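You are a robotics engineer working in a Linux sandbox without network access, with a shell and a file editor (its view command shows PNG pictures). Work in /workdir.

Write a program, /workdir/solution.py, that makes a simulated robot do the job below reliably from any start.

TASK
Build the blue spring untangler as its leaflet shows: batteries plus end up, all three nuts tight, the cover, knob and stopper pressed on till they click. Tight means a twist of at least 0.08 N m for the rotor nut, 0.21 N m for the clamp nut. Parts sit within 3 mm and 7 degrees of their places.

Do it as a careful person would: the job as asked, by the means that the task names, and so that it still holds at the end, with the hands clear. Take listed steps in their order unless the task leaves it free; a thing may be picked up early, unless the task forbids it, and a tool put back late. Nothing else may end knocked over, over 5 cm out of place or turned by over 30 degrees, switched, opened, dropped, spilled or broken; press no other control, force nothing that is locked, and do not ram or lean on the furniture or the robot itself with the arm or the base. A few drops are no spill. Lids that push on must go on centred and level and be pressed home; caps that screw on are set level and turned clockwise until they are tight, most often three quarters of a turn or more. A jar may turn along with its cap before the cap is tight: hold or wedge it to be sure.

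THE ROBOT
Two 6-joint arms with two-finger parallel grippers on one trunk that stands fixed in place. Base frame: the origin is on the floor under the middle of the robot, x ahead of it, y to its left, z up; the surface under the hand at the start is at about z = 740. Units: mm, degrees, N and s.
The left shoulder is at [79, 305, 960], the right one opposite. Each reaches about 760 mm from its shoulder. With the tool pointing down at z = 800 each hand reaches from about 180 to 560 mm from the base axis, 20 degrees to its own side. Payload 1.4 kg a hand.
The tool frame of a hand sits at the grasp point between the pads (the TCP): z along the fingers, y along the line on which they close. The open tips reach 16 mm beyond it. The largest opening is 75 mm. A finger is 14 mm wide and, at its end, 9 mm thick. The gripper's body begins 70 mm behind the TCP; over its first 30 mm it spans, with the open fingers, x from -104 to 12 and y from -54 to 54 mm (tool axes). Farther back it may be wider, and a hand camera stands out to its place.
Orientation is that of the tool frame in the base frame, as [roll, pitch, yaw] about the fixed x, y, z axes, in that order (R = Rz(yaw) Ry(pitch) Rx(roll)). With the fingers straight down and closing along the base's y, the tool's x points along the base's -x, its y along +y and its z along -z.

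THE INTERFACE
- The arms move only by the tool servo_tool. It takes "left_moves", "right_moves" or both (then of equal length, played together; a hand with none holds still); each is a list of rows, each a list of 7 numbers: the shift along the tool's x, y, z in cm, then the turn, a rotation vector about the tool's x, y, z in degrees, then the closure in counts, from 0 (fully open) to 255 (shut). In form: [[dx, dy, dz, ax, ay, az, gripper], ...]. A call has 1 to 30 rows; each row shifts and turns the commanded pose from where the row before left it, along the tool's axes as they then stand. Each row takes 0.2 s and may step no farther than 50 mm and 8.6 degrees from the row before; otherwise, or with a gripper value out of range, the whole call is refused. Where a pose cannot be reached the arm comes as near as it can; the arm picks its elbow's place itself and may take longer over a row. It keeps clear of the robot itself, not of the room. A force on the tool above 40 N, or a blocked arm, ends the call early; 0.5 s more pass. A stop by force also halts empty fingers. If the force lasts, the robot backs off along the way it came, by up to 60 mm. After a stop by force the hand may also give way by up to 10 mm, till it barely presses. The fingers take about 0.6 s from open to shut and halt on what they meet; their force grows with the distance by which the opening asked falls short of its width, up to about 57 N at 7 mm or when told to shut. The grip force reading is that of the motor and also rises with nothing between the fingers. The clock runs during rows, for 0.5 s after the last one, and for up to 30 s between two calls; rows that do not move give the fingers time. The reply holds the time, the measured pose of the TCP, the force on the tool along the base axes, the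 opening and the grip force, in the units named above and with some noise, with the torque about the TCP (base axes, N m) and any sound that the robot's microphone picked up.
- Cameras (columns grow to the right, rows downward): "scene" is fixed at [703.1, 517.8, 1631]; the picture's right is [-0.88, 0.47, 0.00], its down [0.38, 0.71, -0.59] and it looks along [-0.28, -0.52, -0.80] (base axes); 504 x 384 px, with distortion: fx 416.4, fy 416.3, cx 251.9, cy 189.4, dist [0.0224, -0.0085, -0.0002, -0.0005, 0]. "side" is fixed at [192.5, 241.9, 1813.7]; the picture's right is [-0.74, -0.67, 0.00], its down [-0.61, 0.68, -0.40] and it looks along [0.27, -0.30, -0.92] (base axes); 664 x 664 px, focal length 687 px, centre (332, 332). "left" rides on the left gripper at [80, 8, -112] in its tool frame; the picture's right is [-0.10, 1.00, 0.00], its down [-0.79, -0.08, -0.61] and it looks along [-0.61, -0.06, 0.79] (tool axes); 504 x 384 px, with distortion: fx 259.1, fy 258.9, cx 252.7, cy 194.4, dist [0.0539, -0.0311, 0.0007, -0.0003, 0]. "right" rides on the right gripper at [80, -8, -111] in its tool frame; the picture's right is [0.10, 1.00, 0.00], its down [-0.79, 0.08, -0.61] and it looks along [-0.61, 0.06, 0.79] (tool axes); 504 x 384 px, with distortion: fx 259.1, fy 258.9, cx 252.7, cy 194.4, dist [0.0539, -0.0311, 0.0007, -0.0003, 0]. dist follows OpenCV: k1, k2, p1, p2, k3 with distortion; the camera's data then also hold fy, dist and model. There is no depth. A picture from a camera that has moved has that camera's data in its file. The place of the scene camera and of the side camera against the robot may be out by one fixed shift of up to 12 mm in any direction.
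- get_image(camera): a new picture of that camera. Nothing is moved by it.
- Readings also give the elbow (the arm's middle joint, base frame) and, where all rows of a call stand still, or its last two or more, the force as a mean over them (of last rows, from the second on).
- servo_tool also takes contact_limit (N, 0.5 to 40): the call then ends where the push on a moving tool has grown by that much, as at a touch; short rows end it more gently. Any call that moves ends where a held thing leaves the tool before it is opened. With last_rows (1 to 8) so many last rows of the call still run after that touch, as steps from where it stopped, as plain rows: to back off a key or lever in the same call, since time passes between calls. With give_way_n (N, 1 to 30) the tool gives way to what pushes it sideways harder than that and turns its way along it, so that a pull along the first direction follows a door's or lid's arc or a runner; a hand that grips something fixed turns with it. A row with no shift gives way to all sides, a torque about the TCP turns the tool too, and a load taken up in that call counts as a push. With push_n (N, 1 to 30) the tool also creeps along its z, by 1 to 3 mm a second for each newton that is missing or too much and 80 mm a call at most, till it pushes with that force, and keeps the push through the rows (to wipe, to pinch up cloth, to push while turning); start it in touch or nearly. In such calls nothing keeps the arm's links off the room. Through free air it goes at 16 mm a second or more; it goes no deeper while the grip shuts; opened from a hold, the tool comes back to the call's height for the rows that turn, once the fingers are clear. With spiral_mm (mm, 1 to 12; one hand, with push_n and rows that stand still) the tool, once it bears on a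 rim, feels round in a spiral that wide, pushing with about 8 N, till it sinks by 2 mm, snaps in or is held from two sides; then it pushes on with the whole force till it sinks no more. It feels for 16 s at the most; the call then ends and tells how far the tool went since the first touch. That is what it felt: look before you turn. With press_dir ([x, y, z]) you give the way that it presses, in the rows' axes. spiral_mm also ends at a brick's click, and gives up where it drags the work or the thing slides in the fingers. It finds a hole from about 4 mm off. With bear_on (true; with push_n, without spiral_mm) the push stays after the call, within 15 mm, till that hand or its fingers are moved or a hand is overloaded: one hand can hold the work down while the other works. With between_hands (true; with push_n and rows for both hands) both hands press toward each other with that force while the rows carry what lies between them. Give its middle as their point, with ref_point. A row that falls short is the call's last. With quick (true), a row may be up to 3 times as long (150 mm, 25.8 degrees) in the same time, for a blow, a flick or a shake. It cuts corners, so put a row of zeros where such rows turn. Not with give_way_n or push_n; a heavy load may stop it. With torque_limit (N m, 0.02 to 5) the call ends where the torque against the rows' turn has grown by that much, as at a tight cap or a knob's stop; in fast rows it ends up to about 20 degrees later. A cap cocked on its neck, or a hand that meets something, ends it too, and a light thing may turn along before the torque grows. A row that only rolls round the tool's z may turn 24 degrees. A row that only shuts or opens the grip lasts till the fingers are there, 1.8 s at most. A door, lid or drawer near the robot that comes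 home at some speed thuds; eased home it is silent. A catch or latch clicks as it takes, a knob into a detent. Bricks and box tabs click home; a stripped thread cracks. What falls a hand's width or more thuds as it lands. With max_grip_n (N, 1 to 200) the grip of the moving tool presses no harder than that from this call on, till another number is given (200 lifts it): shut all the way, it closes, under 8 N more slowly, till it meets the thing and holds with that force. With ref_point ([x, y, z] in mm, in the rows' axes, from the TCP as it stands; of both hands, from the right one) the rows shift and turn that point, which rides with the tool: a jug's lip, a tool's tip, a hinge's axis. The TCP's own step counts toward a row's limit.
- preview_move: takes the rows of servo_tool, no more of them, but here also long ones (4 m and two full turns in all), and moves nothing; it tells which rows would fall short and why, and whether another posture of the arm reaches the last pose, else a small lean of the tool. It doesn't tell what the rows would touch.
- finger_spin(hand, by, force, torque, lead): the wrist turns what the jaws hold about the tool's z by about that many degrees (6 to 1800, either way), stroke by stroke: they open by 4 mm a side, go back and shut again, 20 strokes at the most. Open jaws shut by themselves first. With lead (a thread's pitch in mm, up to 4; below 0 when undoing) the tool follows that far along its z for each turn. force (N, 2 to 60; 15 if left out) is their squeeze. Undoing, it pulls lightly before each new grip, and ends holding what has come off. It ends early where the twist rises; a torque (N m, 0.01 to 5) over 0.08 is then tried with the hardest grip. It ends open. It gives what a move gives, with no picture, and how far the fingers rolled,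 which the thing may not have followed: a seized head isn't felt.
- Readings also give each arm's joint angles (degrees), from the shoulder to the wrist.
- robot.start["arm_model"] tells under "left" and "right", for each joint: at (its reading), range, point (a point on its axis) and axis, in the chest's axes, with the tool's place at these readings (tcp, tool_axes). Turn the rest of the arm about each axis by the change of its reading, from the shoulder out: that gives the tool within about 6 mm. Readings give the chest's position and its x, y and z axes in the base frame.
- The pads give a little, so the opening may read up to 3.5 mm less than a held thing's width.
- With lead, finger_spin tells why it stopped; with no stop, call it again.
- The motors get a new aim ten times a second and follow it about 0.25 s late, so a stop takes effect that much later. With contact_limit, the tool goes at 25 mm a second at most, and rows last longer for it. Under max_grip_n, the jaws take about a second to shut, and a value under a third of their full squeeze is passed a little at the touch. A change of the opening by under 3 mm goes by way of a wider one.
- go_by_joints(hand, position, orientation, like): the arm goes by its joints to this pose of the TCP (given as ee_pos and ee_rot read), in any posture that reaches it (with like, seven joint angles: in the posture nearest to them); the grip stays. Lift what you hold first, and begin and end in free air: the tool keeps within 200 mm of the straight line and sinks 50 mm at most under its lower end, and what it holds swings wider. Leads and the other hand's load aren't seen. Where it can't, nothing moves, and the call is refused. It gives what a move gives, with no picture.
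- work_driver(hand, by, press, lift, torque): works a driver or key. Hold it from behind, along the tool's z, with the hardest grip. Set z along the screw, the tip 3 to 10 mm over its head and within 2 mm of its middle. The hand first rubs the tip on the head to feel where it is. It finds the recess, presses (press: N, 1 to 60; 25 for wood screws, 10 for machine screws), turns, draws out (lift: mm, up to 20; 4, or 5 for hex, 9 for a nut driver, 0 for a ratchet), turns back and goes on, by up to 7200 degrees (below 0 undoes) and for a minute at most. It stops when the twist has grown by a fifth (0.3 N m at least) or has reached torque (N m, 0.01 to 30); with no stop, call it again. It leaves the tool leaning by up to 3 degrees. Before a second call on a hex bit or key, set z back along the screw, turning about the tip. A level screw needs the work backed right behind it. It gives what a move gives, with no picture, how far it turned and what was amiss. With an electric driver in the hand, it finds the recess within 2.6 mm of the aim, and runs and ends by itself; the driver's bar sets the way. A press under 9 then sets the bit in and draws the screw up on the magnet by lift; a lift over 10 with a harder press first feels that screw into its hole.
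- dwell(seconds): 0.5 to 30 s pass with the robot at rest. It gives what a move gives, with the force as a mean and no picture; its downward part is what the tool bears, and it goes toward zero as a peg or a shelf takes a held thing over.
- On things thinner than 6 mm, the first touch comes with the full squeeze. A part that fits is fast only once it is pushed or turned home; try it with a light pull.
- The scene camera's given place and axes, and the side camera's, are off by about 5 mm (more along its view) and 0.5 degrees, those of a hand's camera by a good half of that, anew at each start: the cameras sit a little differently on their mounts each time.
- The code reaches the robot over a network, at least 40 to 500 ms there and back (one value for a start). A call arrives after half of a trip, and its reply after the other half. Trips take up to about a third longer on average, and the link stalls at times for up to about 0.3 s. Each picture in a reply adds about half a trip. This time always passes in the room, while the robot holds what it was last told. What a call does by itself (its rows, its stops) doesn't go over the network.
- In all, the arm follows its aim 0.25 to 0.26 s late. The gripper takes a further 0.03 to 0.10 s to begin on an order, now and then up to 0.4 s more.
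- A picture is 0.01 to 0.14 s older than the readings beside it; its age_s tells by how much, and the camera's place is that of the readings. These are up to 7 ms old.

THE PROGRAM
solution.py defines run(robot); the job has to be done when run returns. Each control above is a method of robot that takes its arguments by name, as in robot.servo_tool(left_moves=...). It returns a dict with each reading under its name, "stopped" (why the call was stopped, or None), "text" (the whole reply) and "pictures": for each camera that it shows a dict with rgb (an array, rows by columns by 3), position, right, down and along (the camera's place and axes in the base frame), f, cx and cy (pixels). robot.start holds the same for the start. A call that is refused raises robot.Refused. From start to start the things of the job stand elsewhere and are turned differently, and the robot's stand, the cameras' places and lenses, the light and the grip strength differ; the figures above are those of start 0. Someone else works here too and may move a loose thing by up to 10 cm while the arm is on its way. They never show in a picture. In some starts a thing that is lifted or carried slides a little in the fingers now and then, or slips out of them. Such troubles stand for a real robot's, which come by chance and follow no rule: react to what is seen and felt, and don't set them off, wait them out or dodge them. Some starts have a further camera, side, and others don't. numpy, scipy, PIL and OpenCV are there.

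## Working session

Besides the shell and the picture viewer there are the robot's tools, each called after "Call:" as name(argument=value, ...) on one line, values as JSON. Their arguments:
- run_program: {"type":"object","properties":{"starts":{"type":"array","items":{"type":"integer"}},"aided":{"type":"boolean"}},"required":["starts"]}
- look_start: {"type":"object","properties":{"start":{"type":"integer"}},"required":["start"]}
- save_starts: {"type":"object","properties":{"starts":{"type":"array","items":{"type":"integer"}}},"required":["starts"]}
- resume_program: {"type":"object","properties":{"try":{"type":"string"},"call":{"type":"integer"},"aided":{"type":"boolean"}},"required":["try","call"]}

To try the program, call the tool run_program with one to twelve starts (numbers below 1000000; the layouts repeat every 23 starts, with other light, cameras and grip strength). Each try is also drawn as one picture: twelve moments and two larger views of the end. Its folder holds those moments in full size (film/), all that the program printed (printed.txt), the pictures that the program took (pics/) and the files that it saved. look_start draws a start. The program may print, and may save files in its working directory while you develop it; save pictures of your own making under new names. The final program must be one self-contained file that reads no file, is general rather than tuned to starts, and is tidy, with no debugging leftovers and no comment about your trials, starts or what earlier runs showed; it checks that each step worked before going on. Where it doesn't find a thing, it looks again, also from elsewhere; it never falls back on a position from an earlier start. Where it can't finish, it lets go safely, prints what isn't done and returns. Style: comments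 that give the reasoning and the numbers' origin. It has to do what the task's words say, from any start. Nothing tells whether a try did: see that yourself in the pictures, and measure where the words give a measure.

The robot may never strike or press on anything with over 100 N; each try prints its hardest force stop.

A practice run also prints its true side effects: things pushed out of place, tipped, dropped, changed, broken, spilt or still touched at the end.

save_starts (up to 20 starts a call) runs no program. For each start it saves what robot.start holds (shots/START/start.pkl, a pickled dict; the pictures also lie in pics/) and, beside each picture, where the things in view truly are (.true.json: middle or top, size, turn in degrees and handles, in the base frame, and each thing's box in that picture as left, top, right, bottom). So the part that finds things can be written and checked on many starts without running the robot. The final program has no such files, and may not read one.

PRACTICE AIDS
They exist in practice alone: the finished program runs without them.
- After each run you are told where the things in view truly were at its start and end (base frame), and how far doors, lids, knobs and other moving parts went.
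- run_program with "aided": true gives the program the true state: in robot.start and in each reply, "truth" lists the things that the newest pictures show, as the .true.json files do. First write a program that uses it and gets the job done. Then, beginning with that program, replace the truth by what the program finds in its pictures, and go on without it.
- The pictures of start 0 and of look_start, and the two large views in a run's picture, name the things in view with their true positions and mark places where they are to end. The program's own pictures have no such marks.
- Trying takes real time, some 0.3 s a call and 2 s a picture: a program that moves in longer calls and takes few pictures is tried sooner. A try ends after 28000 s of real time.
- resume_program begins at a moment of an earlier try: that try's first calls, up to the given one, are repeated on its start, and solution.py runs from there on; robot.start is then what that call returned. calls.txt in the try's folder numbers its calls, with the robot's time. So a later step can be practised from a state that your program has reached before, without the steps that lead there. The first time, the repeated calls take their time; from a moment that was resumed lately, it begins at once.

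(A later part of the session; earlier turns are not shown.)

```bash
cd /workdir && cat src/4_arms.py
```

```text
# ---------------------------------------------------------------- what is believed

class Estimate:
    """A pose T, and how its twist depends (J) on the errors of the belief."""

    def __init__(self, T, J):
        self.T, self.J = T, J

    def __matmul__(self, other):
        T, J = (other.T, other.J) if isinstance(other, Estimate) else (other, 0)
        return Estimate(self.T @ T, adjoint(inv(T)) @ self.J + J)

    def inv(self):
        return Estimate(inv(self.T), -adjoint(self.T) @ self.J)


class Belief:
    """A Kalman filter over named values, each of them a pose or six angles."""

    def __init__(self, *names):
        self.rows = {name: slice(6 * k, 6 * k + 6) for k, name in enumerate(names)}
        self.value, self.P = dict.fromkeys(names, np.eye(4)), np.zeros((6 * len(names),) * 2)

    def __getitem__(self, name):
        return Estimate(self.value[name], np.eye(len(self.P))[self.rows[name]])

    def base(self):
        return self.value['base']

    def blur(self, name, doubt, keep=1.0):
        rows = self.rows[name]
        self.P[rows] *= keep
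        self.P[:, rows] *= keep
        self.P[rows, rows] += doubt

    def reset(self, name, value, doubt):
        self.value[name] = value
        self.blur(name, doubt, 0.0)

    def doubt(self, estimate):
        return estimate.J @ self.P @ estimate.J.T

    def learn(self, predict, fit, doubt):
        """Take in a fit that began from predict() with this doubt; large corrections need a second pass."""
        J, done = predict().J, np.zeros(len(self.P))
        gain = self.P @ J.T @ np.linalg.inv(doubt)
        for _ in range(3):
            change = gain @ (untwist(inv(predict().T) @ fit.T) + J @ done) - done
            done += change
            for name, rows in self.rows.items():
                old = self.value[name]
                self.value[name] = old + np.degrees(change[rows]) if old.ndim == 1 else old @ twist(change[rows])
        self.P -= self.P @ J.T @ np.linalg.solve(np.eye(6) + fit.H @ doubt, fit.H @ J @ self.P)
        self.P = (self.P + self.P.T) / 2


# ---------------------------------------------------------------- an arm

class Arm:
    """Moves one arm by its joints. q are the joint angles as read, aim the pose last asked for.

    The joints are springs with friction; STIFFNESS (N mm per radian) and STICK (degrees that a joint stays behind)
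    were measured on the robot. Shaking the aim to and fro by a little more than STICK frees them.
    The belief holds the arm's errors: it reads its joints wrong by fixed offsets, its camera sits a little off
    on the hand (mount), and what is left over (play) changes as the arm moves.
    """

    STIFFNESS = np.array([80e3, 80e3, 80e3, 10e3, 10e3, 10e3])
    STICK = np.array([0.26, 0.82, -0.55, 0.6, 0.55, 0.45])
    DYING = (1.8, 1.8, 1.7, 1.6, 1.5, 1.35, 1.2, 1.05, 0)
    PLAY = spread(0.8, 0.25)
    FINGER = Mesh(*[box(*b) for b in STAIR]).points(11)
    CLOUDS = (FINGER, FINGER * [1, -1, 1], Mesh(*[box(*b) for b in BODY]).points(18), FOREARM_MESH.points(35), WRIST_MESH.points(30))

    def __init__(self, robot, belief, hand):
        self.robot, self.belief, self.hand, self.side = robot, belief, hand, 1 if hand == 'left' else -1
        self.opening, self.squeeze, self.aim, self.sag, self.q, self.heard = 75, 200, None, np.zeros(6), None, ''
        self.note(robot.start)
        self.lens = inv(self.reading(robot.start)) @ camera_pose(robot.start['pictures'][hand])
        belief.reset((hand, 'offsets'), np.zeros(6), np.diag(np.radians([1, 1, 1, 2.5, 2.5, 2.5]) ** 2))
        belief.reset((hand, 'mount'), np.eye(4), spread(3, 0.35))
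        belief.reset((hand, 'play'), np.eye(4), self.PLAY)

    def reading(self, reply):
        return pose(Rotation.from_euler('xyz', reply[self.hand + '_ee_rot'], degrees=True).as_matrix(), reply[self.hand + '_ee_pos'])

    def note(self, reply):
        self.reply, self.width = reply, reply[self.hand + '_width']
        self.heard += str(reply.get('heard') or '')
        self.arrive(self.reading(reply))

    def arrive(self, T):
        """What was known of the play fades over about 120 mm or 25 degrees; the shoulder's yaw has backlash besides."""
        q = backward(self.side, T)
        if np.isnan(q).any():
            return
        if self.q is not None:
            step, name = untwist(inv(forward(self.side, self.q)) @ T), (self.hand, 'play')
            keep = math.exp(-norm(step[:3]) / 120 - math.degrees(norm(step[3:])) / 25)
            slack = self.tool().J[:, self.belief.rows[self.hand, 'offsets']][:, 0] * math.radians(min(abs(q[0] - self.q[0]), 0.15))
            self.belief.value[name] = twist(keep * untwist(self.belief.value[name]))
            self.belief.blur(name, (1 - keep ** 2) * self.PLAY + np.outer(slack, slack), keep)
        self.q = q

    def tool(self, q=None):
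        """Where the tool truly is, now or at the reading q."""
        offsets = self.belief[self.hand, 'offsets']
        true = (self.q if q is None else q) + offsets.T
        T = forward(self.side, true)
        J = np.kron(np.eye(2), T[:3, :3].T) @ jacobian(self.side, true, T[:3, 3])
        return Estimate(T, J @ offsets.J) @ self.belief[self.hand, 'play']

    def camera(self, q=None):
        return self.tool(q) @ self.lens @ self.belief[self.hand, 'mount']

    def joints(self, T):
        """The readings at which the tool truly has the pose (or poses) T."""
        return backward(self.side, T @ inv(self.belief.value[self.hand, 'play']), BENT) - self.belief.value[self.hand, 'offsets']

    def frames(self, q):
        frames = chain(self.side, q + self.belief.value[self.hand, 'offsets'])
        return frames[-1] @ self.belief.value[self.hand, 'play'], frames[2], frames[3]

    def mesh(self, q=None):
        tool, elbow, wrist = self.frames(self.q if q is None else q)
        return (fingers(self.width) + PALM).at(tool) + FOREARM_MESH.at(elbow) + WRIST_MESH.at(wrist)

    def points(self, q=None):
        tool, elbow, wrist = self.frames(self.q if q is None else q)
        jaw = shift(0, self.width / 2, 0)
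        return np.vstack([move(T, cloud) for T, cloud in zip((tool @ jaw, tool @ inv(jaw), tool, elbow, wrist), self.CLOUDS)])

    def view(self):
        view = View(self.robot.get_image(camera=self.hand)['pictures'][self.hand])
        self.arrive(view.T @ inv(self.lens))
        view.arm, view.q, view.T = self, self.q, self.camera().T
        return view

    def take_aim(self):
        """Rows count from the last aim, which is not known at the start nor after a stop: set it to where the arm is."""
        self.aim = forward(self.side, self.q)
        q, s = self.q, self.side
        self.note(self.robot.go_by_joints(hand=self.hand, position=self.aim[:3, 3].tolist(),
                                          orientation=Rotation.from_matrix(self.aim[:3, :3]).as_euler('xyz', degrees=True).tolist(),
                                          like=[-s * q[0], q[1], 0, q[2], q[3], 90 + s * q[4], s * q[5]]))

    def send(self, way, pace=1.0, **options):
        """Aim at these joint angles in turn, a row or more for each; pace 1 is 40 mm or 8 degrees a row."""
        if self.aim is None:
            self.take_aim()
        aims, last = [], backward(self.side, self.aim)
        for q in way:
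            far = max(norm(jacobian(self.side, x, forward(self.side, x)[:3, 3])[:3] @ np.radians(q - last)) for x in (last, q))
            turn = max(norm(jacobian(self.side, x, 0)[3:] @ (q - last)) for x in (last, q))
            n = max(math.ceil(max(far / 40, turn / 7.5, np.abs(q - last).max() / 10) / pace), 1)
            aims += [forward(self.side, last + (q - last) * k / n) for k in range(1, n + 1)]
            last = q
        steps = [untwist(inv(a) @ b) for a, b in zip([self.aim] + aims, aims)]
        rows = [np.r_[x[:3] / 10, np.degrees(x[3:])].round(5).tolist() + [round(255 * (1 - self.opening / 75))] for x in steps]
        for first in range(0, len(rows), 30):
            self.note(self.robot.servo_tool(**{self.hand + '_moves': rows[first:first + 30]}, max_grip_n=self.squeeze, **options))
            trouble = self.reply['stopped'] or 'would meet' in self.reply['text'] and 'it would meet the robot'
            if trouble:
                self.aim = None
                raise Setback(f'the {self.hand} arm was stopped: {trouble}')
            self.aim = aims[:first + 30][-1]

    def shaken(self, way, strengths):
        """The shoulder's friction grows with its load, by about a third from a middling to a full reach."""
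        stick = self.STICK * [1, np.clip(0.7 + way[-1][1] / 80, 0.8, 1.35), 1, 1, 1, 1]
        return [q + stick * strength * (-1) ** k for k, (q, strength) in enumerate(zip(way, strengths))]

    def miss(self, q, upright=0.4):
        """How far the tool is from where it would be at the reading q (mm); height counts by the factor upright."""
        return norm((forward(self.side, q) - forward(self.side, self.q))[:3, 3] * [1, 1, upright])

    def settle(self, q, within, via=(), pace=1.0, upright=0.4):
        """Come to rest at the reading q, in free air.

        Each try scatters by 0.7 mm sideways and up to 3 mm in height; the mean of what is missing, as under a
        part's weight, is added to the aim.
        """
        for attempt in range(4):
            self.send([x + self.sag for x in list(via) + self.shaken([q] * 9, self.DYING)], pace)
            via, self.sag = (), np.clip(self.sag + (q - self.q) / (2 + attempt / 2), -1.2, 1.2)
            if self.miss(q, upright) < within * (1 + attempt / 6):
                return
        if self.miss(q) > within + 4:
            self.aim = None
            raise Setback(f'the {self.hand} arm stays {self.miss(q):.0f} mm from where it is sent')

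    def line(self, T, step=8.0):
        """Readings along the straight way from here to the tool pose T."""
        here = self.tool().T
        x = untwist(inv(here) @ T)
        n = math.ceil(max(norm(x[:3]), 150 * norm(x[3:])) / step + 1e-6)
        way = self.joints(np.array([here @ twist(x * k / n) for k in range(1, n + 1)]))
        if not np.isfinite(way).all():
            raise Setback('out of reach')
        return way

    def glide(self, T, within, step=8.0, upright=0.4):
        """Straight to the tool pose T, shaking on the way so that friction doesn't bend the line."""
        way = self.line(T, step)
        self.settle(way[-1], within, self.shaken(way, [1.4] * (len(way) - 1)), upright=upright)

    def grip(self, opening, squeeze=200, then=()):
        """Move the fingers while the arm stands still; then it may go on along a way."""
        self.opening, self.squeeze = opening, squeeze
        if self.aim is None:
            self.take_aim()
        self.send([backward(self.side, self.aim), *then])

    def straining(self, q, point):
        """How far the aim must lie beyond the posture q for each newton of a push down at this point."""
        return -np.degrees(jacobian(self.side, q, point)[2] / self.STIFFNESS)

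    def bear(self, T, point, forces, radii=0.0, wiggle=0.0):
        """Go straight down to the tool pose T, then push down at the point with these forces, a row for each.

        Meanwhile the aim circles at these radii, and turns to and fro about the point by wiggle degrees for
        each mm of them. An aim that simply lay deeper would push the part outward as well.
        """
        turn, radii = np.arange(len(forces)) * 0.75, radii * np.ones(len(forces))
        round_ = self.joints(np.array([shift(*point + [r * math.cos(a), r * math.sin(a), 0]) @ Rz(wiggle * r * math.sin(0.6 * a))
                                       @ shift(*-point) @ T for r, a in zip(radii, turn)]))
        way = np.vstack([self.line(T, 4), round_ + np.outer(forces, self.straining(self.q, point))])
        if not np.isfinite(way).all():
            raise Setback('out of reach')
        self.send(self.shaken(way + self.sag, [1.4] * (len(way) - 1) + [0]), 0.9)
```

```bash
cd /workdir && cat src/5_planner.py
```

```text
# ---------------------------------------------------------------- what goes where

class Step:
    """One part's place. depth: how far it goes down from where it first could catch on something.

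    on: the step whose part carries this one. click: it is pressed home. pitch and torque: it is screwed down.
    beside: it comes down this far beside its seat (along x), where it would graze a taller part.
    part is what has been let go in the seat; a nut is then run down, and then made tight.
    """

    def __init__(self, kind, x, y, z, depth, on=None, click=False, pitch=0.0, torque=0.0, beside=0.0):
        self.kind, self.seat, self.depth, self.beside = kind, shift(x, y, z), depth, beside
        self.on, self.click, self.pitch, self.torque = on, click, pitch, torque
        self.part, self.down, self.tight = None, not pitch, not pitch

    def done(self):
        return bool(self.part and self.part.fitted and self.down)

    def has(self, part):
        """Whether the part is in this seat, rightly or not."""
        return part.kind is self.kind and norm((part.T - self.seat)[:3, 3] * [1, 1, 0.4]) < 10


def leaflet_steps():
    """In the leaflet's order; of two like parts the farther goes first, so that the nearer doesn't hide its place."""
    rotor, plate = Step(ROTOR, 0, 0, HOUSING + 9.9, 8.9), Step(PLATE, 0, 0, HOUSING + 59.6, 26.4)
    hopper = Step(HOPPER, 0, 0, HOUSING + 60.7, 7.8, plate)
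    return [*[Step(CELL, CELLS[0] + x, CELLS[1], DECK, 32.7) for x in (16, -16)],
            Step(DIAL, *KNOB, 29, 8.9, click=True), Step(COVER, *CELLS, 35.6, 7.1, click=True),
            Step(SPACER, 0, 0, HOUSING, 18.8), rotor, Step(ROTOR_NUT, 0, 0, HOUSING + 18.8, 12.1, pitch=1, torque=0.08),
            *[Step(PEG, 0, y, HOUSING + 18.8, 6.9, rotor) for y in (SOCKET, -SOCKET)],
            Step(BIN, CUP, 0, DECK, 4.8), Step(DRUM, 0, 0, HOUSING, 18.8), Step(SLIDE, CHUTE, 0, HOUSING, 7.3, beside=-4), plate,
            *[Step(CLAMP_NUT, 0, y, HOUSING + 68.5, 17.5, pitch=1.25, torque=0.21) for y in (POST, -POST)],
            hopper, Step(STOPPER, 0, 0, HOUSING + 96.7, 6, hopper, click=True)]


class Part:
    """A part as last seen; T is its pose in the frame of the untangler's base."""

    def __init__(self, kind, T):
        self.kind, self.T, self.fitted = kind, T, False

    def points(self):
        return move(self.T, self.kind.points)

    def middle(self):
        return move(self.T, self.kind.middle)


# ---------------------------------------------------------------- grips
# A grip is a heading about the part's z and an angle about the line on which the fingers close (0: from
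# straight above). The steps are finer near the steepest angles at which the hand still clears the table.

ANGLES = np.r_[-180:-50:10, -50:-30:4, -30:40:5, 40:66:3, 70:80:5, 80:180:10]
RISE = 45.0  # a hand comes straight down this far: more than the deepest seat and the tallest part above a grip


def holds(kind, angle, rest):
    """Tool poses on a part at this angle, the longest hold first, and what each costs.

    The tips stay above the kind's floor, and 2 mm over the table that the part lies on in the pose rest.
    Of like holds, the one in the middle of the fingertip keeps the rest of the hand farthest off.
    """
    R = Ry(-angle) @ DOWN
    x, z = np.meshgrid(np.arange(-18, 18.1), np.arange(kind.zone[0] - 15, kind.zone[1] + 15))
    at = np.c_[x.ravel(), np.zeros(x.size), z.ravel()]
    tips = at[:, None] + move(R, [(7, 0, 16), (-7, 0, 16)])
    at = at[(move(rest, tips)[..., 2].min(1) >= 2) & ((tips[..., 2].min(1) >= kind.floor) | (abs(angle) > 66 and lean(rest) > 10))]
    on_pad = (np.linspace(*kind.zone, 12)[:, None] * [0, 0, 1] - at[:, None]) @ R[:3, :3]
    inside = np.minimum(7 - np.abs(on_pad[..., 0]), np.minimum(16 - on_pad[..., 2], on_pad[..., 2] + 6))
    hold = np.clip(inside / 4, 0, 1).mean(1) * np.ptp(kind.zone)
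    order = np.argsort(0.05 * norm(on_pad.mean(1) - [0, 0, 10]) - hold)[:(hold > 1.5).sum()]
    G = np.tile(R, (len(order), 1, 1))
    G[:, :3, 3] = at[order]
    return G, 6 / np.maximum(hold[order], 1)


class Grips:
    """Every grip that a part offers as it lies: the fingers must close nearly level.

    G is the tool's pose on the held part and reach its pose before the fingers close. They differ only for
    the makeshift grips, which are drawn at random: off centre, with the tips alone, or askew so that the
    closing fingers turn the part into line.
    """

    known = {}

    def __init__(self, kind, T, makeshift=False):
        rest, rows, rng = kind.resting(pose(T[:3, :3], 0)), [], np.random.default_rng(0)
        for heading, width in kind.widths.items():
            seen_as = rest @ Rz(heading)
            if abs(seen_as[2, 1]) > 0.08 + 0.05 * (kind is SLIDE):
                continue
            for k in np.flatnonzero((seen_as @ Ry(-ANGLES))[:, 2, 2] > 0.15):
                key = kind.name, k, tuple(np.round(seen_as[2] * [10, 10, 10, 1]))
                    self.known[key] = holds(kind, ANGLES[k], seen_as)
                if len(self.known[key][1]):
                    rows.append((heading, k, width, *self.known[key]))
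        grips = [(Rz(heading) @ G[0],) * 2 + (heading * 100 + k, width, width, cost[0]) for heading, k, width, G, cost in rows]
        for _ in range(4000 * makeshift * bool(rows)):
            heading, k, width, G, cost = rows[rng.integers(len(rows))]
            i, (along, yaw, roll) = int(len(cost) * rng.random() ** 2), rng.uniform(-1, 1, 3)
            held = Rz(heading) @ shift(along * kind.flat, 0, 0) @ G[i]
            yaw *= 5 if len(kind.widths) > 6 and lean(T) < 10 else 30
            roll *= 20 * (kind.radius < 15) * rng.integers(2)
            pivot = pose(np.c_[np.cross(held[:3, 1], rest[2, :3]), held[:3, 1], rest[2, :3]], move(held, [0, 0, 9]))
            skew = pivot @ Rz(yaw) @ Rx(roll) @ np.linalg.inv(pivot)
            askew = math.radians(math.hypot(yaw * (abs(yaw) > 5 or len(kind.widths) <= 6), roll))
            grips.append((held, skew @ held, 0, width, (width + 18 * math.sin(askew)) / math.cos(askew),
                          2 + cost[i] + 12 * askew + along ** 2))
        grips = grips or [(np.eye(4), np.eye(4), 0, 0, 0, np.inf)]
        self.G, self.reach, self.key, self.width, self.span, self.cost = (np.array(c) for c in zip(*grips))

    def only(self, rows):
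        other = copy.copy(self)
        other.__dict__ = {name: column[rows] for name, column in vars(self).items()}
        return other


class Site:
    """What each grip G costs an arm with the part at each of the poses; the way is checked only when asked.

    Pairs of a pose and a grip with the same key put the hand in the same place.
    """

    def __init__(self, arm, kind, poses, G, widths, obstacles, keys=None):
        self.arm, self.kind, self.poses = arm, kind, np.reshape(poses, (-1, 4, 4))
        self.obstacles = obstacles[cKDTree(self.poses[:, :3, 3]).query(obstacles, distance_upper_bound=240)[0] < 240]
        shape = len(self.poses), len(G)
        _, first, slot = np.unique(np.arange(np.prod(shape)) if keys is None else keys, True, True)
        self.pose, grip = np.unravel_index(first, shape)
        self.slot, self.width, self.tools = slot.reshape(shape), widths[grip], self.poses[self.pose] @ G[grip]
        height = self.tools[:, 2]
        body = (height[:, :3] @ HAND_CORNERS.T).min(1) + height[:, 3]
        tips = 16 * height[:, 2] - np.abs(height[:, 0]) * 7 - np.abs(height[:, 1]) * (self.width / 2 + 12) + height[:, 3]
        self.opening, self.lowest = np.full(len(first), np.nan), np.minimum(body, tips)
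        self.cost = np.where((body < TABLE + 3) | (tips < TABLE + 1), np.inf, crowding((body - TABLE) / 3))
        # at 10 degrees of tilt a push straight down puts no moment on the soft wrist
        self.cost += ((np.degrees(np.arcsin(-height[:, 0])) - 10) / 30) ** 2
        k = np.flatnonzero(np.isfinite(self.cost))
        self.cost[k] += np.maximum(*(strain(arm.joints(up(z) @ self.tools[k])) for z in (0, RISE)))

    def check(self, k):
        """Choose the opening that leaves most room on the way straight down, and add the cost of what it leaves."""
        to_tool, width = inv(self.tools[k]), self.width[k]
        way = np.array([0, 9, 22, RISE])[:, None, None] * [0, 0, 1]
        own = (move(self.poses[self.pose[k]], self.kind.points) - way).reshape(-1, 3)
        best, self.opening[k] = 0, 0
        if width < 69 and hand_gap(move(to_tool, own), width + 4, width + 4) > 0.2:
            P = (self.obstacles[self.obstacles[:, 2] > self.lowest[k] - 8] - way).reshape(-1, 3)
            P = move(to_tool, P[P[:, 2] > self.lowest[k] - 8])
            for play in (8, 5, 3, 2):
                opening = min(width + 2 * play, 74)
                room = min(hand_gap(P, width, opening), play)
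                if room > best:
                    best, self.opening[k] = room, opening
                if room >= play - 1 or room + play < 2.5:
                    break
        self.cost[k] += crowding(best) if best > 0.5 else np.inf

    def cheapest(self, extra, count=1):
        """The grips that cost least here, with what each costs besides."""
        while True:
            total = self.cost[self.slot[0]] + extra
            rows = [k for k in np.argsort(total)[:count] if total[k] < 60]
            fresh = [k for k in self.slot[0, rows] if np.isnan(self.opening[k])]
            if not fresh:
                return rows, total[rows]
            for k in fresh:
                self.check(k)


def crowding(room):
    """Cost of passing this close (mm); the hand's place is good to about 1.5 mm."""
    return (np.maximum(5.5 - room, 0) / 1.5) ** 2 + 10 * np.maximum(1.8 - room, 0) ** 2


class Carry:
    """The cheapest way for one arm to take a part from one site to another; cost is infinite if there is none."""

    def __init__(self, grips, start, end, worst, extra=0.0):
        self.cost, self.arm = np.inf, start.arm
        while True:
            total = grips.cost + start.cost[start.slot] + end.cost[end.slot] + extra
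            k, grip = np.unravel_index(np.argmin(total), total.shape)
            a, b = start.slot[0, grip], end.slot[k, grip]
            if not total[k, grip] < worst:
                return
            if np.isnan(start.opening[a]):
                start.check(a)
            elif np.isnan(end.opening[b]):
                end.check(b)
            else:
                break
        self.cost, self.G, self.reach, self.width = total[k, grip], grips.G[grip], grips.reach[grip], grips.width[grip]
        self.start, self.end, self.opening, self.release = start.poses[0], end.poses[k], start.opening[a], end.opening[b]


def symmetries(kind):
    return np.arange(0, 360, 360 // kind.fold if kind.fold else 10)


class Bench:
    """Everything on the table, and the search for ways to move the parts about on it.

    All is kept in the frame of the untangler's base. That is loose; room is where this frame lay at first.
    """

    HULL, STORES, SHEET, ROBOT = BASE.points(3.5), FURNITURE.points(7), LEAFLET.points(9), SLAB.points(12)
    DIRECT = 9  # a dearer carry is worth setting the part down on the way

    def __init__(self, belief, arms):
        self.belief, self.arms, self.parts, self.steps = belief, arms, [], leaflet_steps()
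        self.room, self.leaflet, self.failed = np.eye(4), LEAFLET_PLACE, []

    def world(self, T):
        return self.belief.base() @ T

    def rebase(self, before):
        """The base has left the pose before; what is not fixed to it has stayed where it was."""
        back = inv(self.belief.base()) @ before
        self.room, self.leaflet = back @ self.room, back @ self.leaflet
        for part in self.parts:
            part.T = part.T if part.fitted else back @ part.T

    def missing(self):
        kinds = [step.kind for step in self.steps]
        return [kind for kind in dict.fromkeys(kinds) if kinds.count(kind) > sum(part.kind is kind for part in self.parts)]

    def obstacles(self, *without, parts=None):
        clouds = [self.HULL, move(self.room, self.STORES), move(self.leaflet @ shift(-3, 0, 0), self.SHEET)]
        clouds += [part.points() for part in (self.parts if parts is None else parts) if part not in without]
        return np.vstack([move(self.belief.base(), np.vstack(clouds)), self.ROBOT])

    def seat(self, step):
        """A seat that another part provides goes with that part as it was seen to lie, level."""
        if not step.on or not step.on.part:
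            return step.seat
        T = step.on.part.T
        yaw = wrap(bearing(T[:, 0]), 180) if step.on.kind.fold else 0
        return shift(*T[:2, 3], 0) @ Rz(yaw) @ step.seat

    def wary(self, sites):
        """Tool poses like those at which something went wrong cost more."""
        for site in sites:
            for tool in self.failed:
                site.cost += 6 * np.exp(-norm((site.tools - tool)[:, :3].reshape(-1, 12) * ([3, 3, 3, 0.05] * 3)))
        return sites

    def sites(self, part, T, grips, obstacles):
        """For each arm, the site where the part is taken up."""
        return self.wary([Site(arm, part.kind, self.world(T), grips.reach, grips.span, obstacles) for arm in self.arms])

    def ends(self, kind, T, grips, obstacles, turns):
        keys = (turns[:, None] * 100 + grips.key) % 36000
        return self.wary([Site(arm, kind, self.world(T) @ Rz(turns), grips.G, grips.width, obstacles, keys) for arm in self.arms])

    @staticmethod
    def carry(grips, starts, ends, worst):
        best = None
        for start, end in zip(starts, ends):
            way = Carry(grips, start, end, worst)
            if way.cost < worst:
                best, worst = way, way.cost
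        return best

    def taking(self, part, obstacles):
        """What it costs at best to take the part up where it lies."""
        grips = Grips(part.kind, part.T)
        return min(min(site.cheapest(grips.cost)[1], default=np.inf) for site in self.sites(part, part.T, grips, obstacles))

    def spots(self, part, obstacles):
        """Free places on the table: the easiest, and the easiest for the left arm, the right, and both."""
        x, y = np.meshgrid(np.arange(BENCH[0] + 30, 120, 12), np.arange(BENCH[2] + 50, BENCH[3] - 50, 12))
        grid = move(self.room, np.c_[x.ravel(), y.ravel(), np.zeros(x.size)])
        room = cKDTree(obstacles[:, :2]).query(move(self.belief.base(), grid)[:, :2])[0] - part.kind.radius
        reach = np.array([norm(move(self.belief.base(), grid)[:, :2] - shoulder(arm.side)[:2]) for arm in self.arms])
        cost = (np.maximum(45 - room, 0) / 10) ** 2 + np.where((room < 12) | (norm(grid - part.T[:3, 3]) < 5), np.inf, 0)
        found = []
        for distance in (reach.min(0), *reach, reach.max(0)):
            k = np.argmin(cost + ((distance - 390) / 60) ** 2)
            if np.isfinite(cost[k]):
                found.append(shift(*grid[k]))
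                cost[norm(grid - grid[k]) < 40] = np.inf
        return found

    def pedestal(self, part):
        """The top of the closed battery cover: from there a small part can be taken with the hand nearly level,
        which on the table its camera forbids, and only so does a hand from afar get between the posts."""
        free = part.kind.radius < 25 and lean(part.T) < 10 and norm(part.T[:2, 3] - CELLS) > 20
        return [shift(-5, 8, COVER.height) @ step.seat for step in self.steps if free and step.kind is COVER and step.part]

    def detour(self, part, T, seat, obstacles, worst):
        """The first carry of the best way that stands the part on a free spot and goes on from there to the seat."""
        kind, best, stands = part.kind, None, [np.eye(4)]
        grips, standing = Grips(kind, T), Grips(kind, np.eye(4))
        starts, seats = self.sites(part, T, grips, obstacles), self.ends(kind, seat, standing, obstacles, symmetries(kind))
        if lean(T) > 10:
            # the hand can't tilt through quite a right angle, but a part let go leaning by 7 degrees stands up
            stands.append(kind.resting(twist(np.r_[0, 0, 0, unit(np.cross(T[2, :3], [0, 0, 1])) * math.radians(7)])))
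        for spot in self.spots(part, obstacles) + self.pedestal(part):
            there = self.sites(Part(kind, spot), spot, standing, obstacles) if kind.fold == 0 else None
            for stand in stands:
                turns = symmetries(kind) if lean(stand) < 1 else np.array([0])
                for yaw in (0,) if len(turns) > 6 else range(0, 360 // len(turns), 20):
                    then = spot @ Rz(yaw)
                    onward = self.carry(standing, there or self.sites(Part(kind, then), then, standing, obstacles),
                                        seats, worst - 1)
                    first = onward and self.carry(grips, starts, self.ends(kind, then @ stand, grips, obstacles, turns),
                                                  worst - onward.cost)
                    if first:
                        best, worst = first, first.cost + onward.cost
            if worst < 7:
                break
        return best

    def aside(self, part, obstacles, worst=60):
        """A carry to an easy spot by whatever grip is to be had; the part stays lying as it lies.

        One that lies on its side is laid so that the hand can come at it from both ends.
        """
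        best, rest = None, part.kind.resting(pose(part.T[:3, :3], 0))
        grips = Grips(part.kind, part.T, makeshift=True)
        poses = np.array([self.world(spot) @ Rz(yaw) @ rest
                          for spot in self.spots(part, obstacles) for yaw in range(0, 360, 15)]).reshape(-1, 4, 4)
        for start in self.sites(part, part.T, grips, obstacles) if len(poses) else ():
            rows = start.cheapest(grips.cost, 8)[0]
            if rows:
                few = grips.only(rows)
                out = unit(poses[:, :2, 3] - shoulder(start.arm.side)[:2])
                way = Carry(few, self.sites(part, part.T, few, obstacles)[self.arms.index(start.arm)],
                            Site(start.arm, part.kind, poses, few.G, few.width, obstacles), worst,
                            4 * ((poses[:, :2, 2] * out).sum(1)[:, None] - 0.4 * (lean(rest) > 10)) ** 2)
                if way.cost < worst:
                    best, worst = way, way.cost
        return best

    def burden(self, part):
        """A loose part that stands on this one or hangs over it."""
        mine = part.points()
        for other in self.parts:
            if other is not part and not other.fitted and norm(other.T[:2, 3] - part.T[:2, 3]) < 100:
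                gap = other.points()[::2, None] - mine[::2]
                if np.any((norm(gap[..., :2]) < 2.5) & (gap[..., 2] > 0)) and other.middle()[2] > part.middle()[2] + 6:
                    return other
        return None

    def plan(self, part, step):
        """The next carry on the way to this step: the part to carry, the carry, and whether it ends in the seat."""
        kind, obstacles, seat, above = part.kind, self.obstacles(part), self.seat(step), self.burden(part)
        if above:
            return above, self.aside(above, self.obstacles(above)), False
        ways = []
        for T in [part.T] + [part.T @ up(kind.height) @ OVER] * (kind is PEG and lean(part.T) > 10):
            grips = Grips(kind, T)
            direct = self.carry(grips, self.sites(part, T, grips, obstacles),
                                self.ends(kind, seat, grips, obstacles, symmetries(kind)), 45)
            if direct and direct.cost < self.DIRECT:
                return part, direct, True
            first = self.detour(part, T, seat, obstacles, direct.cost - 3 if direct else 45)
            ways += [(first, False)] if first else [(direct, True)] if direct else []
        if ways:
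            return part, *min(ways, key=lambda way: way[0].cost)
        way = self.aside(part, obstacles)
        if way is None:
            for other in sorted(self.parts, key=lambda other: norm(other.T[:3, 3] - part.T[:3, 3]))[1:4]:
                if not other.fitted and self.aside(part, self.obstacles(part, other)):
                    return other, self.aside(other, self.obstacles(other)), False
        return part, way, False

    def swing(self, step):
        """For turning a nut: the arm, the grip, the opening, and the headings of a stroke, clockwise."""
        seat, obstacles, grips, best = self.seat(step), self.obstacles(step.part), Grips(step.kind, np.eye(4)), (np.inf,)
        grips, turns = grips.only(grips.key < 100), np.arange(0, 360, 5)
        for arm in self.arms:
            site, = self.wary([Site(arm, step.kind, self.world(seat) @ Rz(turns), grips.G, grips.width, obstacles)])
            for span in (120, 90, 70, 60, 50, 40, 30):
                while True:
                    windows = site.slot[(np.arange(72)[:, None] + np.arange(span // 5 + 1)) % 72]
                    total = site.cost[windows].max(1) + grips.cost + 300 / span  # short strokes take time
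                    first, grip = np.unravel_index(np.argmin(total), total.shape)
                    fresh = [k for k in windows[first, :, grip] if np.isnan(site.opening[k])]
                    if not fresh or not total[first, grip] < best[0]:
                        break
                    site.check(fresh[len(fresh) // 2])
                if total[first, grip] < best[0]:
                    best = (total[first, grip], arm, grips.G[grip], site.opening[windows[first, :, grip]].min(),
                            turns[first] + np.linspace(span, 0, 1 + math.ceil(span / 6)))
        if best[0] == np.inf:
            raise Setback(f'no way to turn the {step.kind.name}')
        return best[1:]

    def hemmed_in(self):
        """A loose part that would be much harder to take once the steps before its own are done."""
        built, loose = [], [part for part in self.parts if not part.fitted]
        for step in self.steps:
            for part in loose if not step.part else ():
                if part.kind is step.kind and norm(part.T[:2, 3]) < 200:
                    if self.taking(part, self.obstacles(parts=built)) > self.taking(part, self.obstacles(part)) + 5:
                        return part
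            built.append(step.part or Part(step.kind, step.seat))
        return None
```

```bash
cd /workdir && cat src/6_workshop.py
```

```text
# ---------------------------------------------------------------- looking and getting about

MARGIN = 30.0  # kept in free air, where an arm trails its aim and sags by up to a centimetre


def union(meshes):
    return sum(meshes[1:], meshes[0])


class Workshop(Bench):
    """The bench with the two arms: pictures that correct the belief, and ways through the air.

    focus is the part that the belief follows; holder is the arm that has it, if any. fallen lists the kinds of
    which one has been dropped: only such a part is ever taken to lie upside down.
    """

    LEVEL = pose([[0, 0, 1], [1, 0, 0], [0, 1, 0]], 0)  # a hand's camera hangs upside down

    def __init__(self, robot):
        belief = Belief('base', 'part', *[(hand, what) for hand in ('left', 'right') for what in ('offsets', 'mount', 'play')])
        super().__init__(belief, [Arm(robot, belief, hand) for hand in ('left', 'right')])
        self.robot, self.focus, self.holder, self.offset = robot, None, None, np.eye(4)
        self.surveyed, self.base_seen, self.in_sight, self.fallen = False, False, False, []

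    def other(self, arm):
        return self.arms[arm is self.arms[0]]

    def attend(self, part, mm, degrees):
        """Follow a part that rests somewhere, known this well along and about the base's axes."""
        middle = shift(*part.middle())
        self.focus, self.holder, self.offset = part, None, inv(middle) @ part.T
        turns = part.kind.fold or lean(part.T) % 170 > 10
        self.belief.reset('part', middle, spread(mm, degrees * np.array([1, 1, 1 if turns else 0.01])))

    def anchor(self, q=None):
        return (self.holder.tool(q) if self.holder else self.belief['base']) @ self.belief['part'] @ self.offset

    def placed(self):
        """The pose of the part in focus in the base's frame, brought up to date."""
        self.focus.T = inv(self.belief.base()) @ self.anchor().T
        return self.focus.T

    def built(self):
        return union([BASE] + [part.kind.mesh.at(part.T) for part in self.parts if part.fitted and part is not self.focus])

    def loose(self, *without):
        if self.focus:
            self.placed()
        return [part.kind.mesh.at(self.world(part.T)) for part in self.parts
                if part not in without and (not part.fitted or part is self.focus)]

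    def observe(self, view, mesh, anchor, others, least=0.5):
        """Fit a mesh, whose pose anchor() estimates, among the other meshes; learn from the fit if it is good."""
        def predict():
            return view.arm.camera(view.q).inv() @ anchor()

        expected, scene = predict().T, Scene(union(others).at(inv(view.arm.camera(view.q).T)))
        doubt = self.belief.doubt(predict()) + spread(0.25, 0.15)
        corners = mesh.V[::1 + len(mesh.V) // 12]
        moved = [view.pixel(move(expected @ twist(x), corners)) for x in np.vstack([np.zeros(6), np.linalg.cholesky(doubt).T])]
        pixels = np.median(norm(norm(np.array(moved[1:]) - moved[0]).T))
        starts = [expected]
        if pixels > 4:
            reach = int(min(3 * pixels, 80))
            starts += [best_shift(view, mesh, Rz(roll) @ expected, reach, scene) for roll in ((-4, 0, 4) if pixels > 12 else (0,))]
        sigmas = (4, 3, 2, 1.5, 1, 0.7) if pixels > 4 else (3, 2, 1.2, 0.7) if pixels > 1.8 else (2, 1.4, 1, 0.7)
        step = 3.0 if len(mesh.V) > 600 else 2.0
        fit = max((Fit(view, mesh, expected, doubt, scene, start, sigmas, step) for start in starts), key=lambda fit: fit.proof)
        fit.good = fit.share >= least and fit.count >= 20
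        if fit.good:
            self.belief.learn(predict, fit, doubt)
            view.T = view.arm.camera(view.q).T
        return fit

    def see_base(self, view):
        """Where the base does not fit, it may have slid; that is believed only if it then fits much better."""
        def observe(least):
            return self.observe(view, self.built(), lambda: self.belief['base'], others, least)

        before, others = self.belief.base(), self.loose() + [arm.mesh() for arm in self.arms]
        fit = observe(0.45 if self.surveyed else 0.5)
        if self.surveyed and not fit.good and fit.count > 200:
            known = self.belief.P.copy()
            self.belief.blur('base', spread((6, 6, 0), (0, 0, 3)))
            fit = observe(max(fit.share + 0.12, 0.5))
            self.belief.P = self.belief.P if fit.good else known
        if self.surveyed:
            self.rebase(before)
        return fit

    def see_focus(self, view):
        others = self.loose(self.focus) + [self.built().at(self.belief.base())] + [arm.mesh() for arm in self.arms]
        fit = self.observe(view, self.focus.kind.mesh, self.anchor, others, 0.55)
        self.placed()
        return fit

    def see_fingers(self, view):
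        arm = view.arm
        return self.observe(view, fingers(arm.width), arm.tool, [PALM.at(arm.tool().T)])

    def look(self, arm):
        """A picture of the part in focus; whether that was where it should be, or had only slid in the fingers."""
        view = arm.view()
        self.base_seen = self.see_base(view).good
        fit = self.see_focus(view)
        if self.holder and fit.count >= 20 and fit.proof < 0.55:
            self.belief.blur('part', spread((4, 0.2, 4), (0.5, 6, 0.5)))
            fit = self.see_focus(view)
        self.in_sight = fit.count >= 20
        return fit.good

    def cargo(self, arm, q):
        """Points of the arm at the reading q, with what it holds."""
        if arm is not self.holder:
            return arm.points(q)
        return np.vstack([arm.points(q), move(self.anchor(q).T, self.focus.kind.points[::4])])

    def clearance(self, arm, *postures):
        """A function of the arm's reading: its distance from the room, and from the other arm in those postures.

        The other arm counts 35 mm larger, since the robot keeps a distance of its own. While a part is missing,
        it might stand anywhere.
        """
        floor = TABLE + max((kind.height for kind in self.missing()), default=0)
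        room = cKDTree(self.obstacles(self.focus if self.holder else None))
        mates = [cKDTree(self.cargo(self.other(arm), q)) for q in postures if np.isfinite(q).all()]

        def gap(q):
            P = self.cargo(arm, q)
            return min([P[:, 2].min() - floor, room.query(P, distance_upper_bound=70)[0].min()]
                       + [mate.query(P, distance_upper_bound=105)[0].min() - 35 for mate in mates])

        return gap

    def way_up(self, arm, q, margin=MARGIN):
        """Readings from q straight up until the hand is that far from all things, or as far as the arm reaches."""
        gap, T, way = self.clearance(arm), arm.tool(q).T, [q]
        for higher in arm.joints(np.array([up(z) @ T for z in range(10, 200, 10)])):
            if gap(way[-1]) >= margin or np.isinf(strain(higher)):
                break
            way.append(higher)
        return way

    def route(self, arm, start, goal, margin):
        """Postures through which to go, as low as keeps the margin, and the share of the margin that they keep.

        Where an end has less room than that, the way need only gain room as it leaves it.
        """
        def raised(q, level):
            while forward(arm.side, q)[2, 3] < level and q[1] > -40:
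                q = np.minimum(q + [0, -2, 0, 2, 0, 0], np.maximum(HIGHEST - 5, q))
            return q

        gap, ends, best = self.clearance(arm, self.other(arm).q), np.array([start, goal]), (-np.inf, [])
        at_ends = np.array([np.clip(gap(q), 3, margin) * 0.9 for q in ends])
        tucked = [np.array([q[0], -5, 105, 55, q[4] / 2, q[5]]) for q in ends]
        for middle in ([], tucked):
            for level in (0, 830, 880, 930, 980, 1040):
                via = [raised(start, level), *middle, raised(goal, level)]
                corners, kept = [start] + via + [goal], 1
                for a, b in zip(corners, corners[1:]):
                    for q in np.linspace(a, b, 2 + int((np.abs(b - a) / [1.5, 1.5, 2.5, 4, 4, 8]).max()))[1:-1]:
                        if kept > best[0]:
                            kept = min(kept, gap(q) / min(margin, *(at_ends + 2 * np.abs(q - ends).max(1))))
                if kept > best[0]:
                    best = kept, [q for before, q in zip(corners, via) if min(norm(q - before), norm(q - goal)) > 0.1]
                if best[0] >= 1:
                    return best
        return best

    def travel(self, arm, goal, then=None, margin=MARGIN, within=None):
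        """Go to the reading goal, first straight up out of any tight place, and with a pause at each corner.

        The other arm makes room if it is in the way, there or at the reading then.
        """
        if not np.isfinite(goal).all():
            raise Setback('out of reach')
        mate, out = self.other(arm), self.way_up(arm, arm.q, margin)
        near = cKDTree(mate.points())
        crowded = min(near.query(self.cargo(arm, q))[0].min() for q in (goal, goal if then is None else then)) < 60
        kept, via = (0, []) if crowded else self.route(arm, out[-1], goal, margin)
        if kept < 0.9 and mate is not self.holder and np.abs(mate.q - self.parking(mate)).max() > 5:
            self.park(mate)
            kept, via = self.route(arm, out[-1], goal, margin)
        if kept < 0.6:
            raise Setback('no free way')
        way = arm.shaken([q + arm.sag for q in out], [0] + [1.4] * len(out))[1:]
        way += [q for corner in out[1:][-1:] + via for q in (corner, corner)]
        pace = 0.75 if arm is self.holder else 1.0
        if within:
            arm.settle(goal, within, way, pace)
        else:
            arm.send(way + [goal, goal], pace)

    def come_over(self, arm, T, height=RISE):
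        """Go to at least this height over the tool pose T, and higher until there is room all round; returns how high."""
        if not np.isfinite(arm.joints(up(height) @ T)).all():
            raise Setback('out of reach')
        way = self.way_up(arm, arm.joints(up(height) @ T))
        self.travel(arm, way[-1], arm.joints(T), within=4)
        return height + 10 * (len(way) - 1)

    def withdraw(self, arm):
        """Straight up, until there is room all round, or as far as the arm reaches."""
        way = arm.joints(np.array([up(z) @ arm.tool().T for z in np.linspace(0, RISE, 9)]))
        way = [arm.q] + list(way[np.isfinite(way).all(1)][1:])
        way += self.way_up(arm, way[-1])[1:]
        arm.settle(way[-1], 5, arm.shaken(way[1:], [1.4] * (len(way) - 2)))

    @staticmethod
    def parking(arm):
        return np.array([45 * arm.side, -10, 100, 60, 0, 0])

    def park(self, arm):
        out, goal = self.way_up(arm, arm.q), self.parking(arm)
        via = self.route(arm, out[-1], goal, MARGIN)[1]
        arm.send(arm.shaken(out, [1.4] * len(out))[1:] + [q for corner in out[-1:] + via for q in (corner, corner)] + [goal])

    def vantage(self, arm, points, elevations, distances, unlike=(), postures=(), margin=MARGIN, worst=np.inf):
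        """The cost and the reading of the best place from which to see the points (world).

        It should look along none of the directions unlike, and keep clear of the other arm in those postures.
        The points are put 22 degrees off the camera's axis, in the middle of what the fingers leave free.
        """
        target = points.mean(0)
        azimuth, elevation, distance, roll = (x.ravel() for x in np.meshgrid(
            bearing(target - shoulder(arm.side)) + np.arange(-120, 121, 15), elevations, distances, (-45, -20, 0, 20, 45)))
        sight = Rz(azimuth) @ Ry(elevation)
        cameras = sight @ self.LEVEL @ Rz(roll) @ Rx(-22)
        cameras[:, :3, 3] = target - distance[:, None] * sight[:, :3, 0]
        q = arm.joints(cameras @ inv(arm.lens))
        cost = strain(q) + (distance / 120) ** 2 + np.abs(elevation - elevations[0]) / 15
        cost += np.nan_to_num(np.abs(q - arm.q)).sum(1) / 200
        for direction in unlike:
            cost += 5 * (sight[:, :3, 0] @ unit(direction)) ** 4
        for x in postures:
            tips = (cameras @ inv(arm.lens))[:, :3, 3]
            cost[cKDTree(self.cargo(self.other(arm), x)).query(tips)[0] < margin + 50] = np.inf
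        gap, best = self.clearance(arm, *postures), (worst, None)
        things = union([self.built().at(self.belief.base())] + self.loose(self.focus) + [self.other(arm).mesh(x) for x in postures[:1]])
        for k in np.argsort(cost)[:250]:
            if cost[k] >= best[0]:
                break
            room = gap(q[k])
            if room >= margin:
                P = move(inv(cameras[k]), points)
                hidden = np.mean((1 - Scene(things.at(inv(cameras[k]))).cast(P)[1]) * P[:, 2] > 3)
                total = cost[k] + 8 * hidden + max(1 - (room - margin) / 15, 0)
                best = (total, q[k]) if total < best[0] else best
        return best

    def spot_base(self, picture):
        """The base's pose from a fixed camera, or None: the largest patches of its blue, then the shape's edges."""
        view, fits = View(picture), []
        hue, saturation, _ = cv2.split(cv2.cvtColor(view.rgb, cv2.COLOR_RGB2HSV))
        blue = cv2.morphologyEx(((hue > 95) & (hue < 112) & (saturation > 70)).astype(np.uint8), cv2.MORPH_OPEN, np.ones((5, 5)))
        _, _, stats, centres = cv2.connectedComponentsWithStats(blue)
        mesh = self.built()
        for k in 1 + np.argsort(-stats[1:, 4])[:2]:
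            for yaw in (0, -10, 10, -20, 20, -30, 30):
                middle = view.on_plane(centres[k], TABLE + 30)[0]
                T = inv(view.T) @ shift(*middle[:2], TABLE) @ Rz(yaw) @ shift(33, -28, 0)
                fits.append(Fit(view, mesh, T, spread((30, 30, 5), (0.5, 0.5, 8)), None,
                                best_shift(view, mesh, T, 12), (2, 1.2, 1, 0.7), 2.0))
        fit = max(fits, key=lambda fit: fit.proof, default=None)
        if fit and fit.share > 0.52:
            T = view.T @ fit.T
            return shift(*T[:2, 3], TABLE) @ Rz(bearing(T[:, 0]))
        return None

    def find_base(self):
        """To within 15 mm, which is how well the fixed cameras' places are known; if need be with the arms drawn back."""
        pictures = self.robot.start['pictures']
        T = self.spot_base(pictures['scene'])
        for arm in self.arms if T is None else ():
            arm.send([np.array([arm.q[0], -10, 100, 60, 0, 0]), self.parking(arm)])
        for camera in ('scene', 'side'):
            if T is None and camera in pictures:
                T = self.spot_base(self.robot.get_image(camera=camera)['pictures'][camera])
        if T is None:
            raise Hopeless('the base is not to be seen')
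        self.belief.reset('base', T, spread((15, 15, 0), (0, 0, 2)))

    def calibrate(self, arm, prepare):
        """Pictures of the base from several sides, and of the fingers at several openings, tell the arm's errors.

        Until the first of them the hand may be 40 mm off, so it keeps well away.
        """
        points, sights, good = move(self.belief.base(), BASE.points(40)), [], []
        for opening, elevations in zip((75, 20, 48, 75, 30, 75, 60), ((55,), (35,), (60,), (40,)) * 2):
            margin = MARGIN if good else 65
            arm.opening = opening
            q = self.vantage(arm, points, elevations + (45,), (270, 330, 400), sights, margin=margin)[1]
            self.travel(arm, q, margin=margin)
            view = arm.view()
            self.see_fingers(view)
            good += [prepare(view)] if self.see_base(view).good else []
            sights.append(points.mean(0) - view.T[:3, 3])
            if len(good) == 4:
                return good[1:]
        raise Setback(f'the {arm.hand} camera does not make out the base')
```

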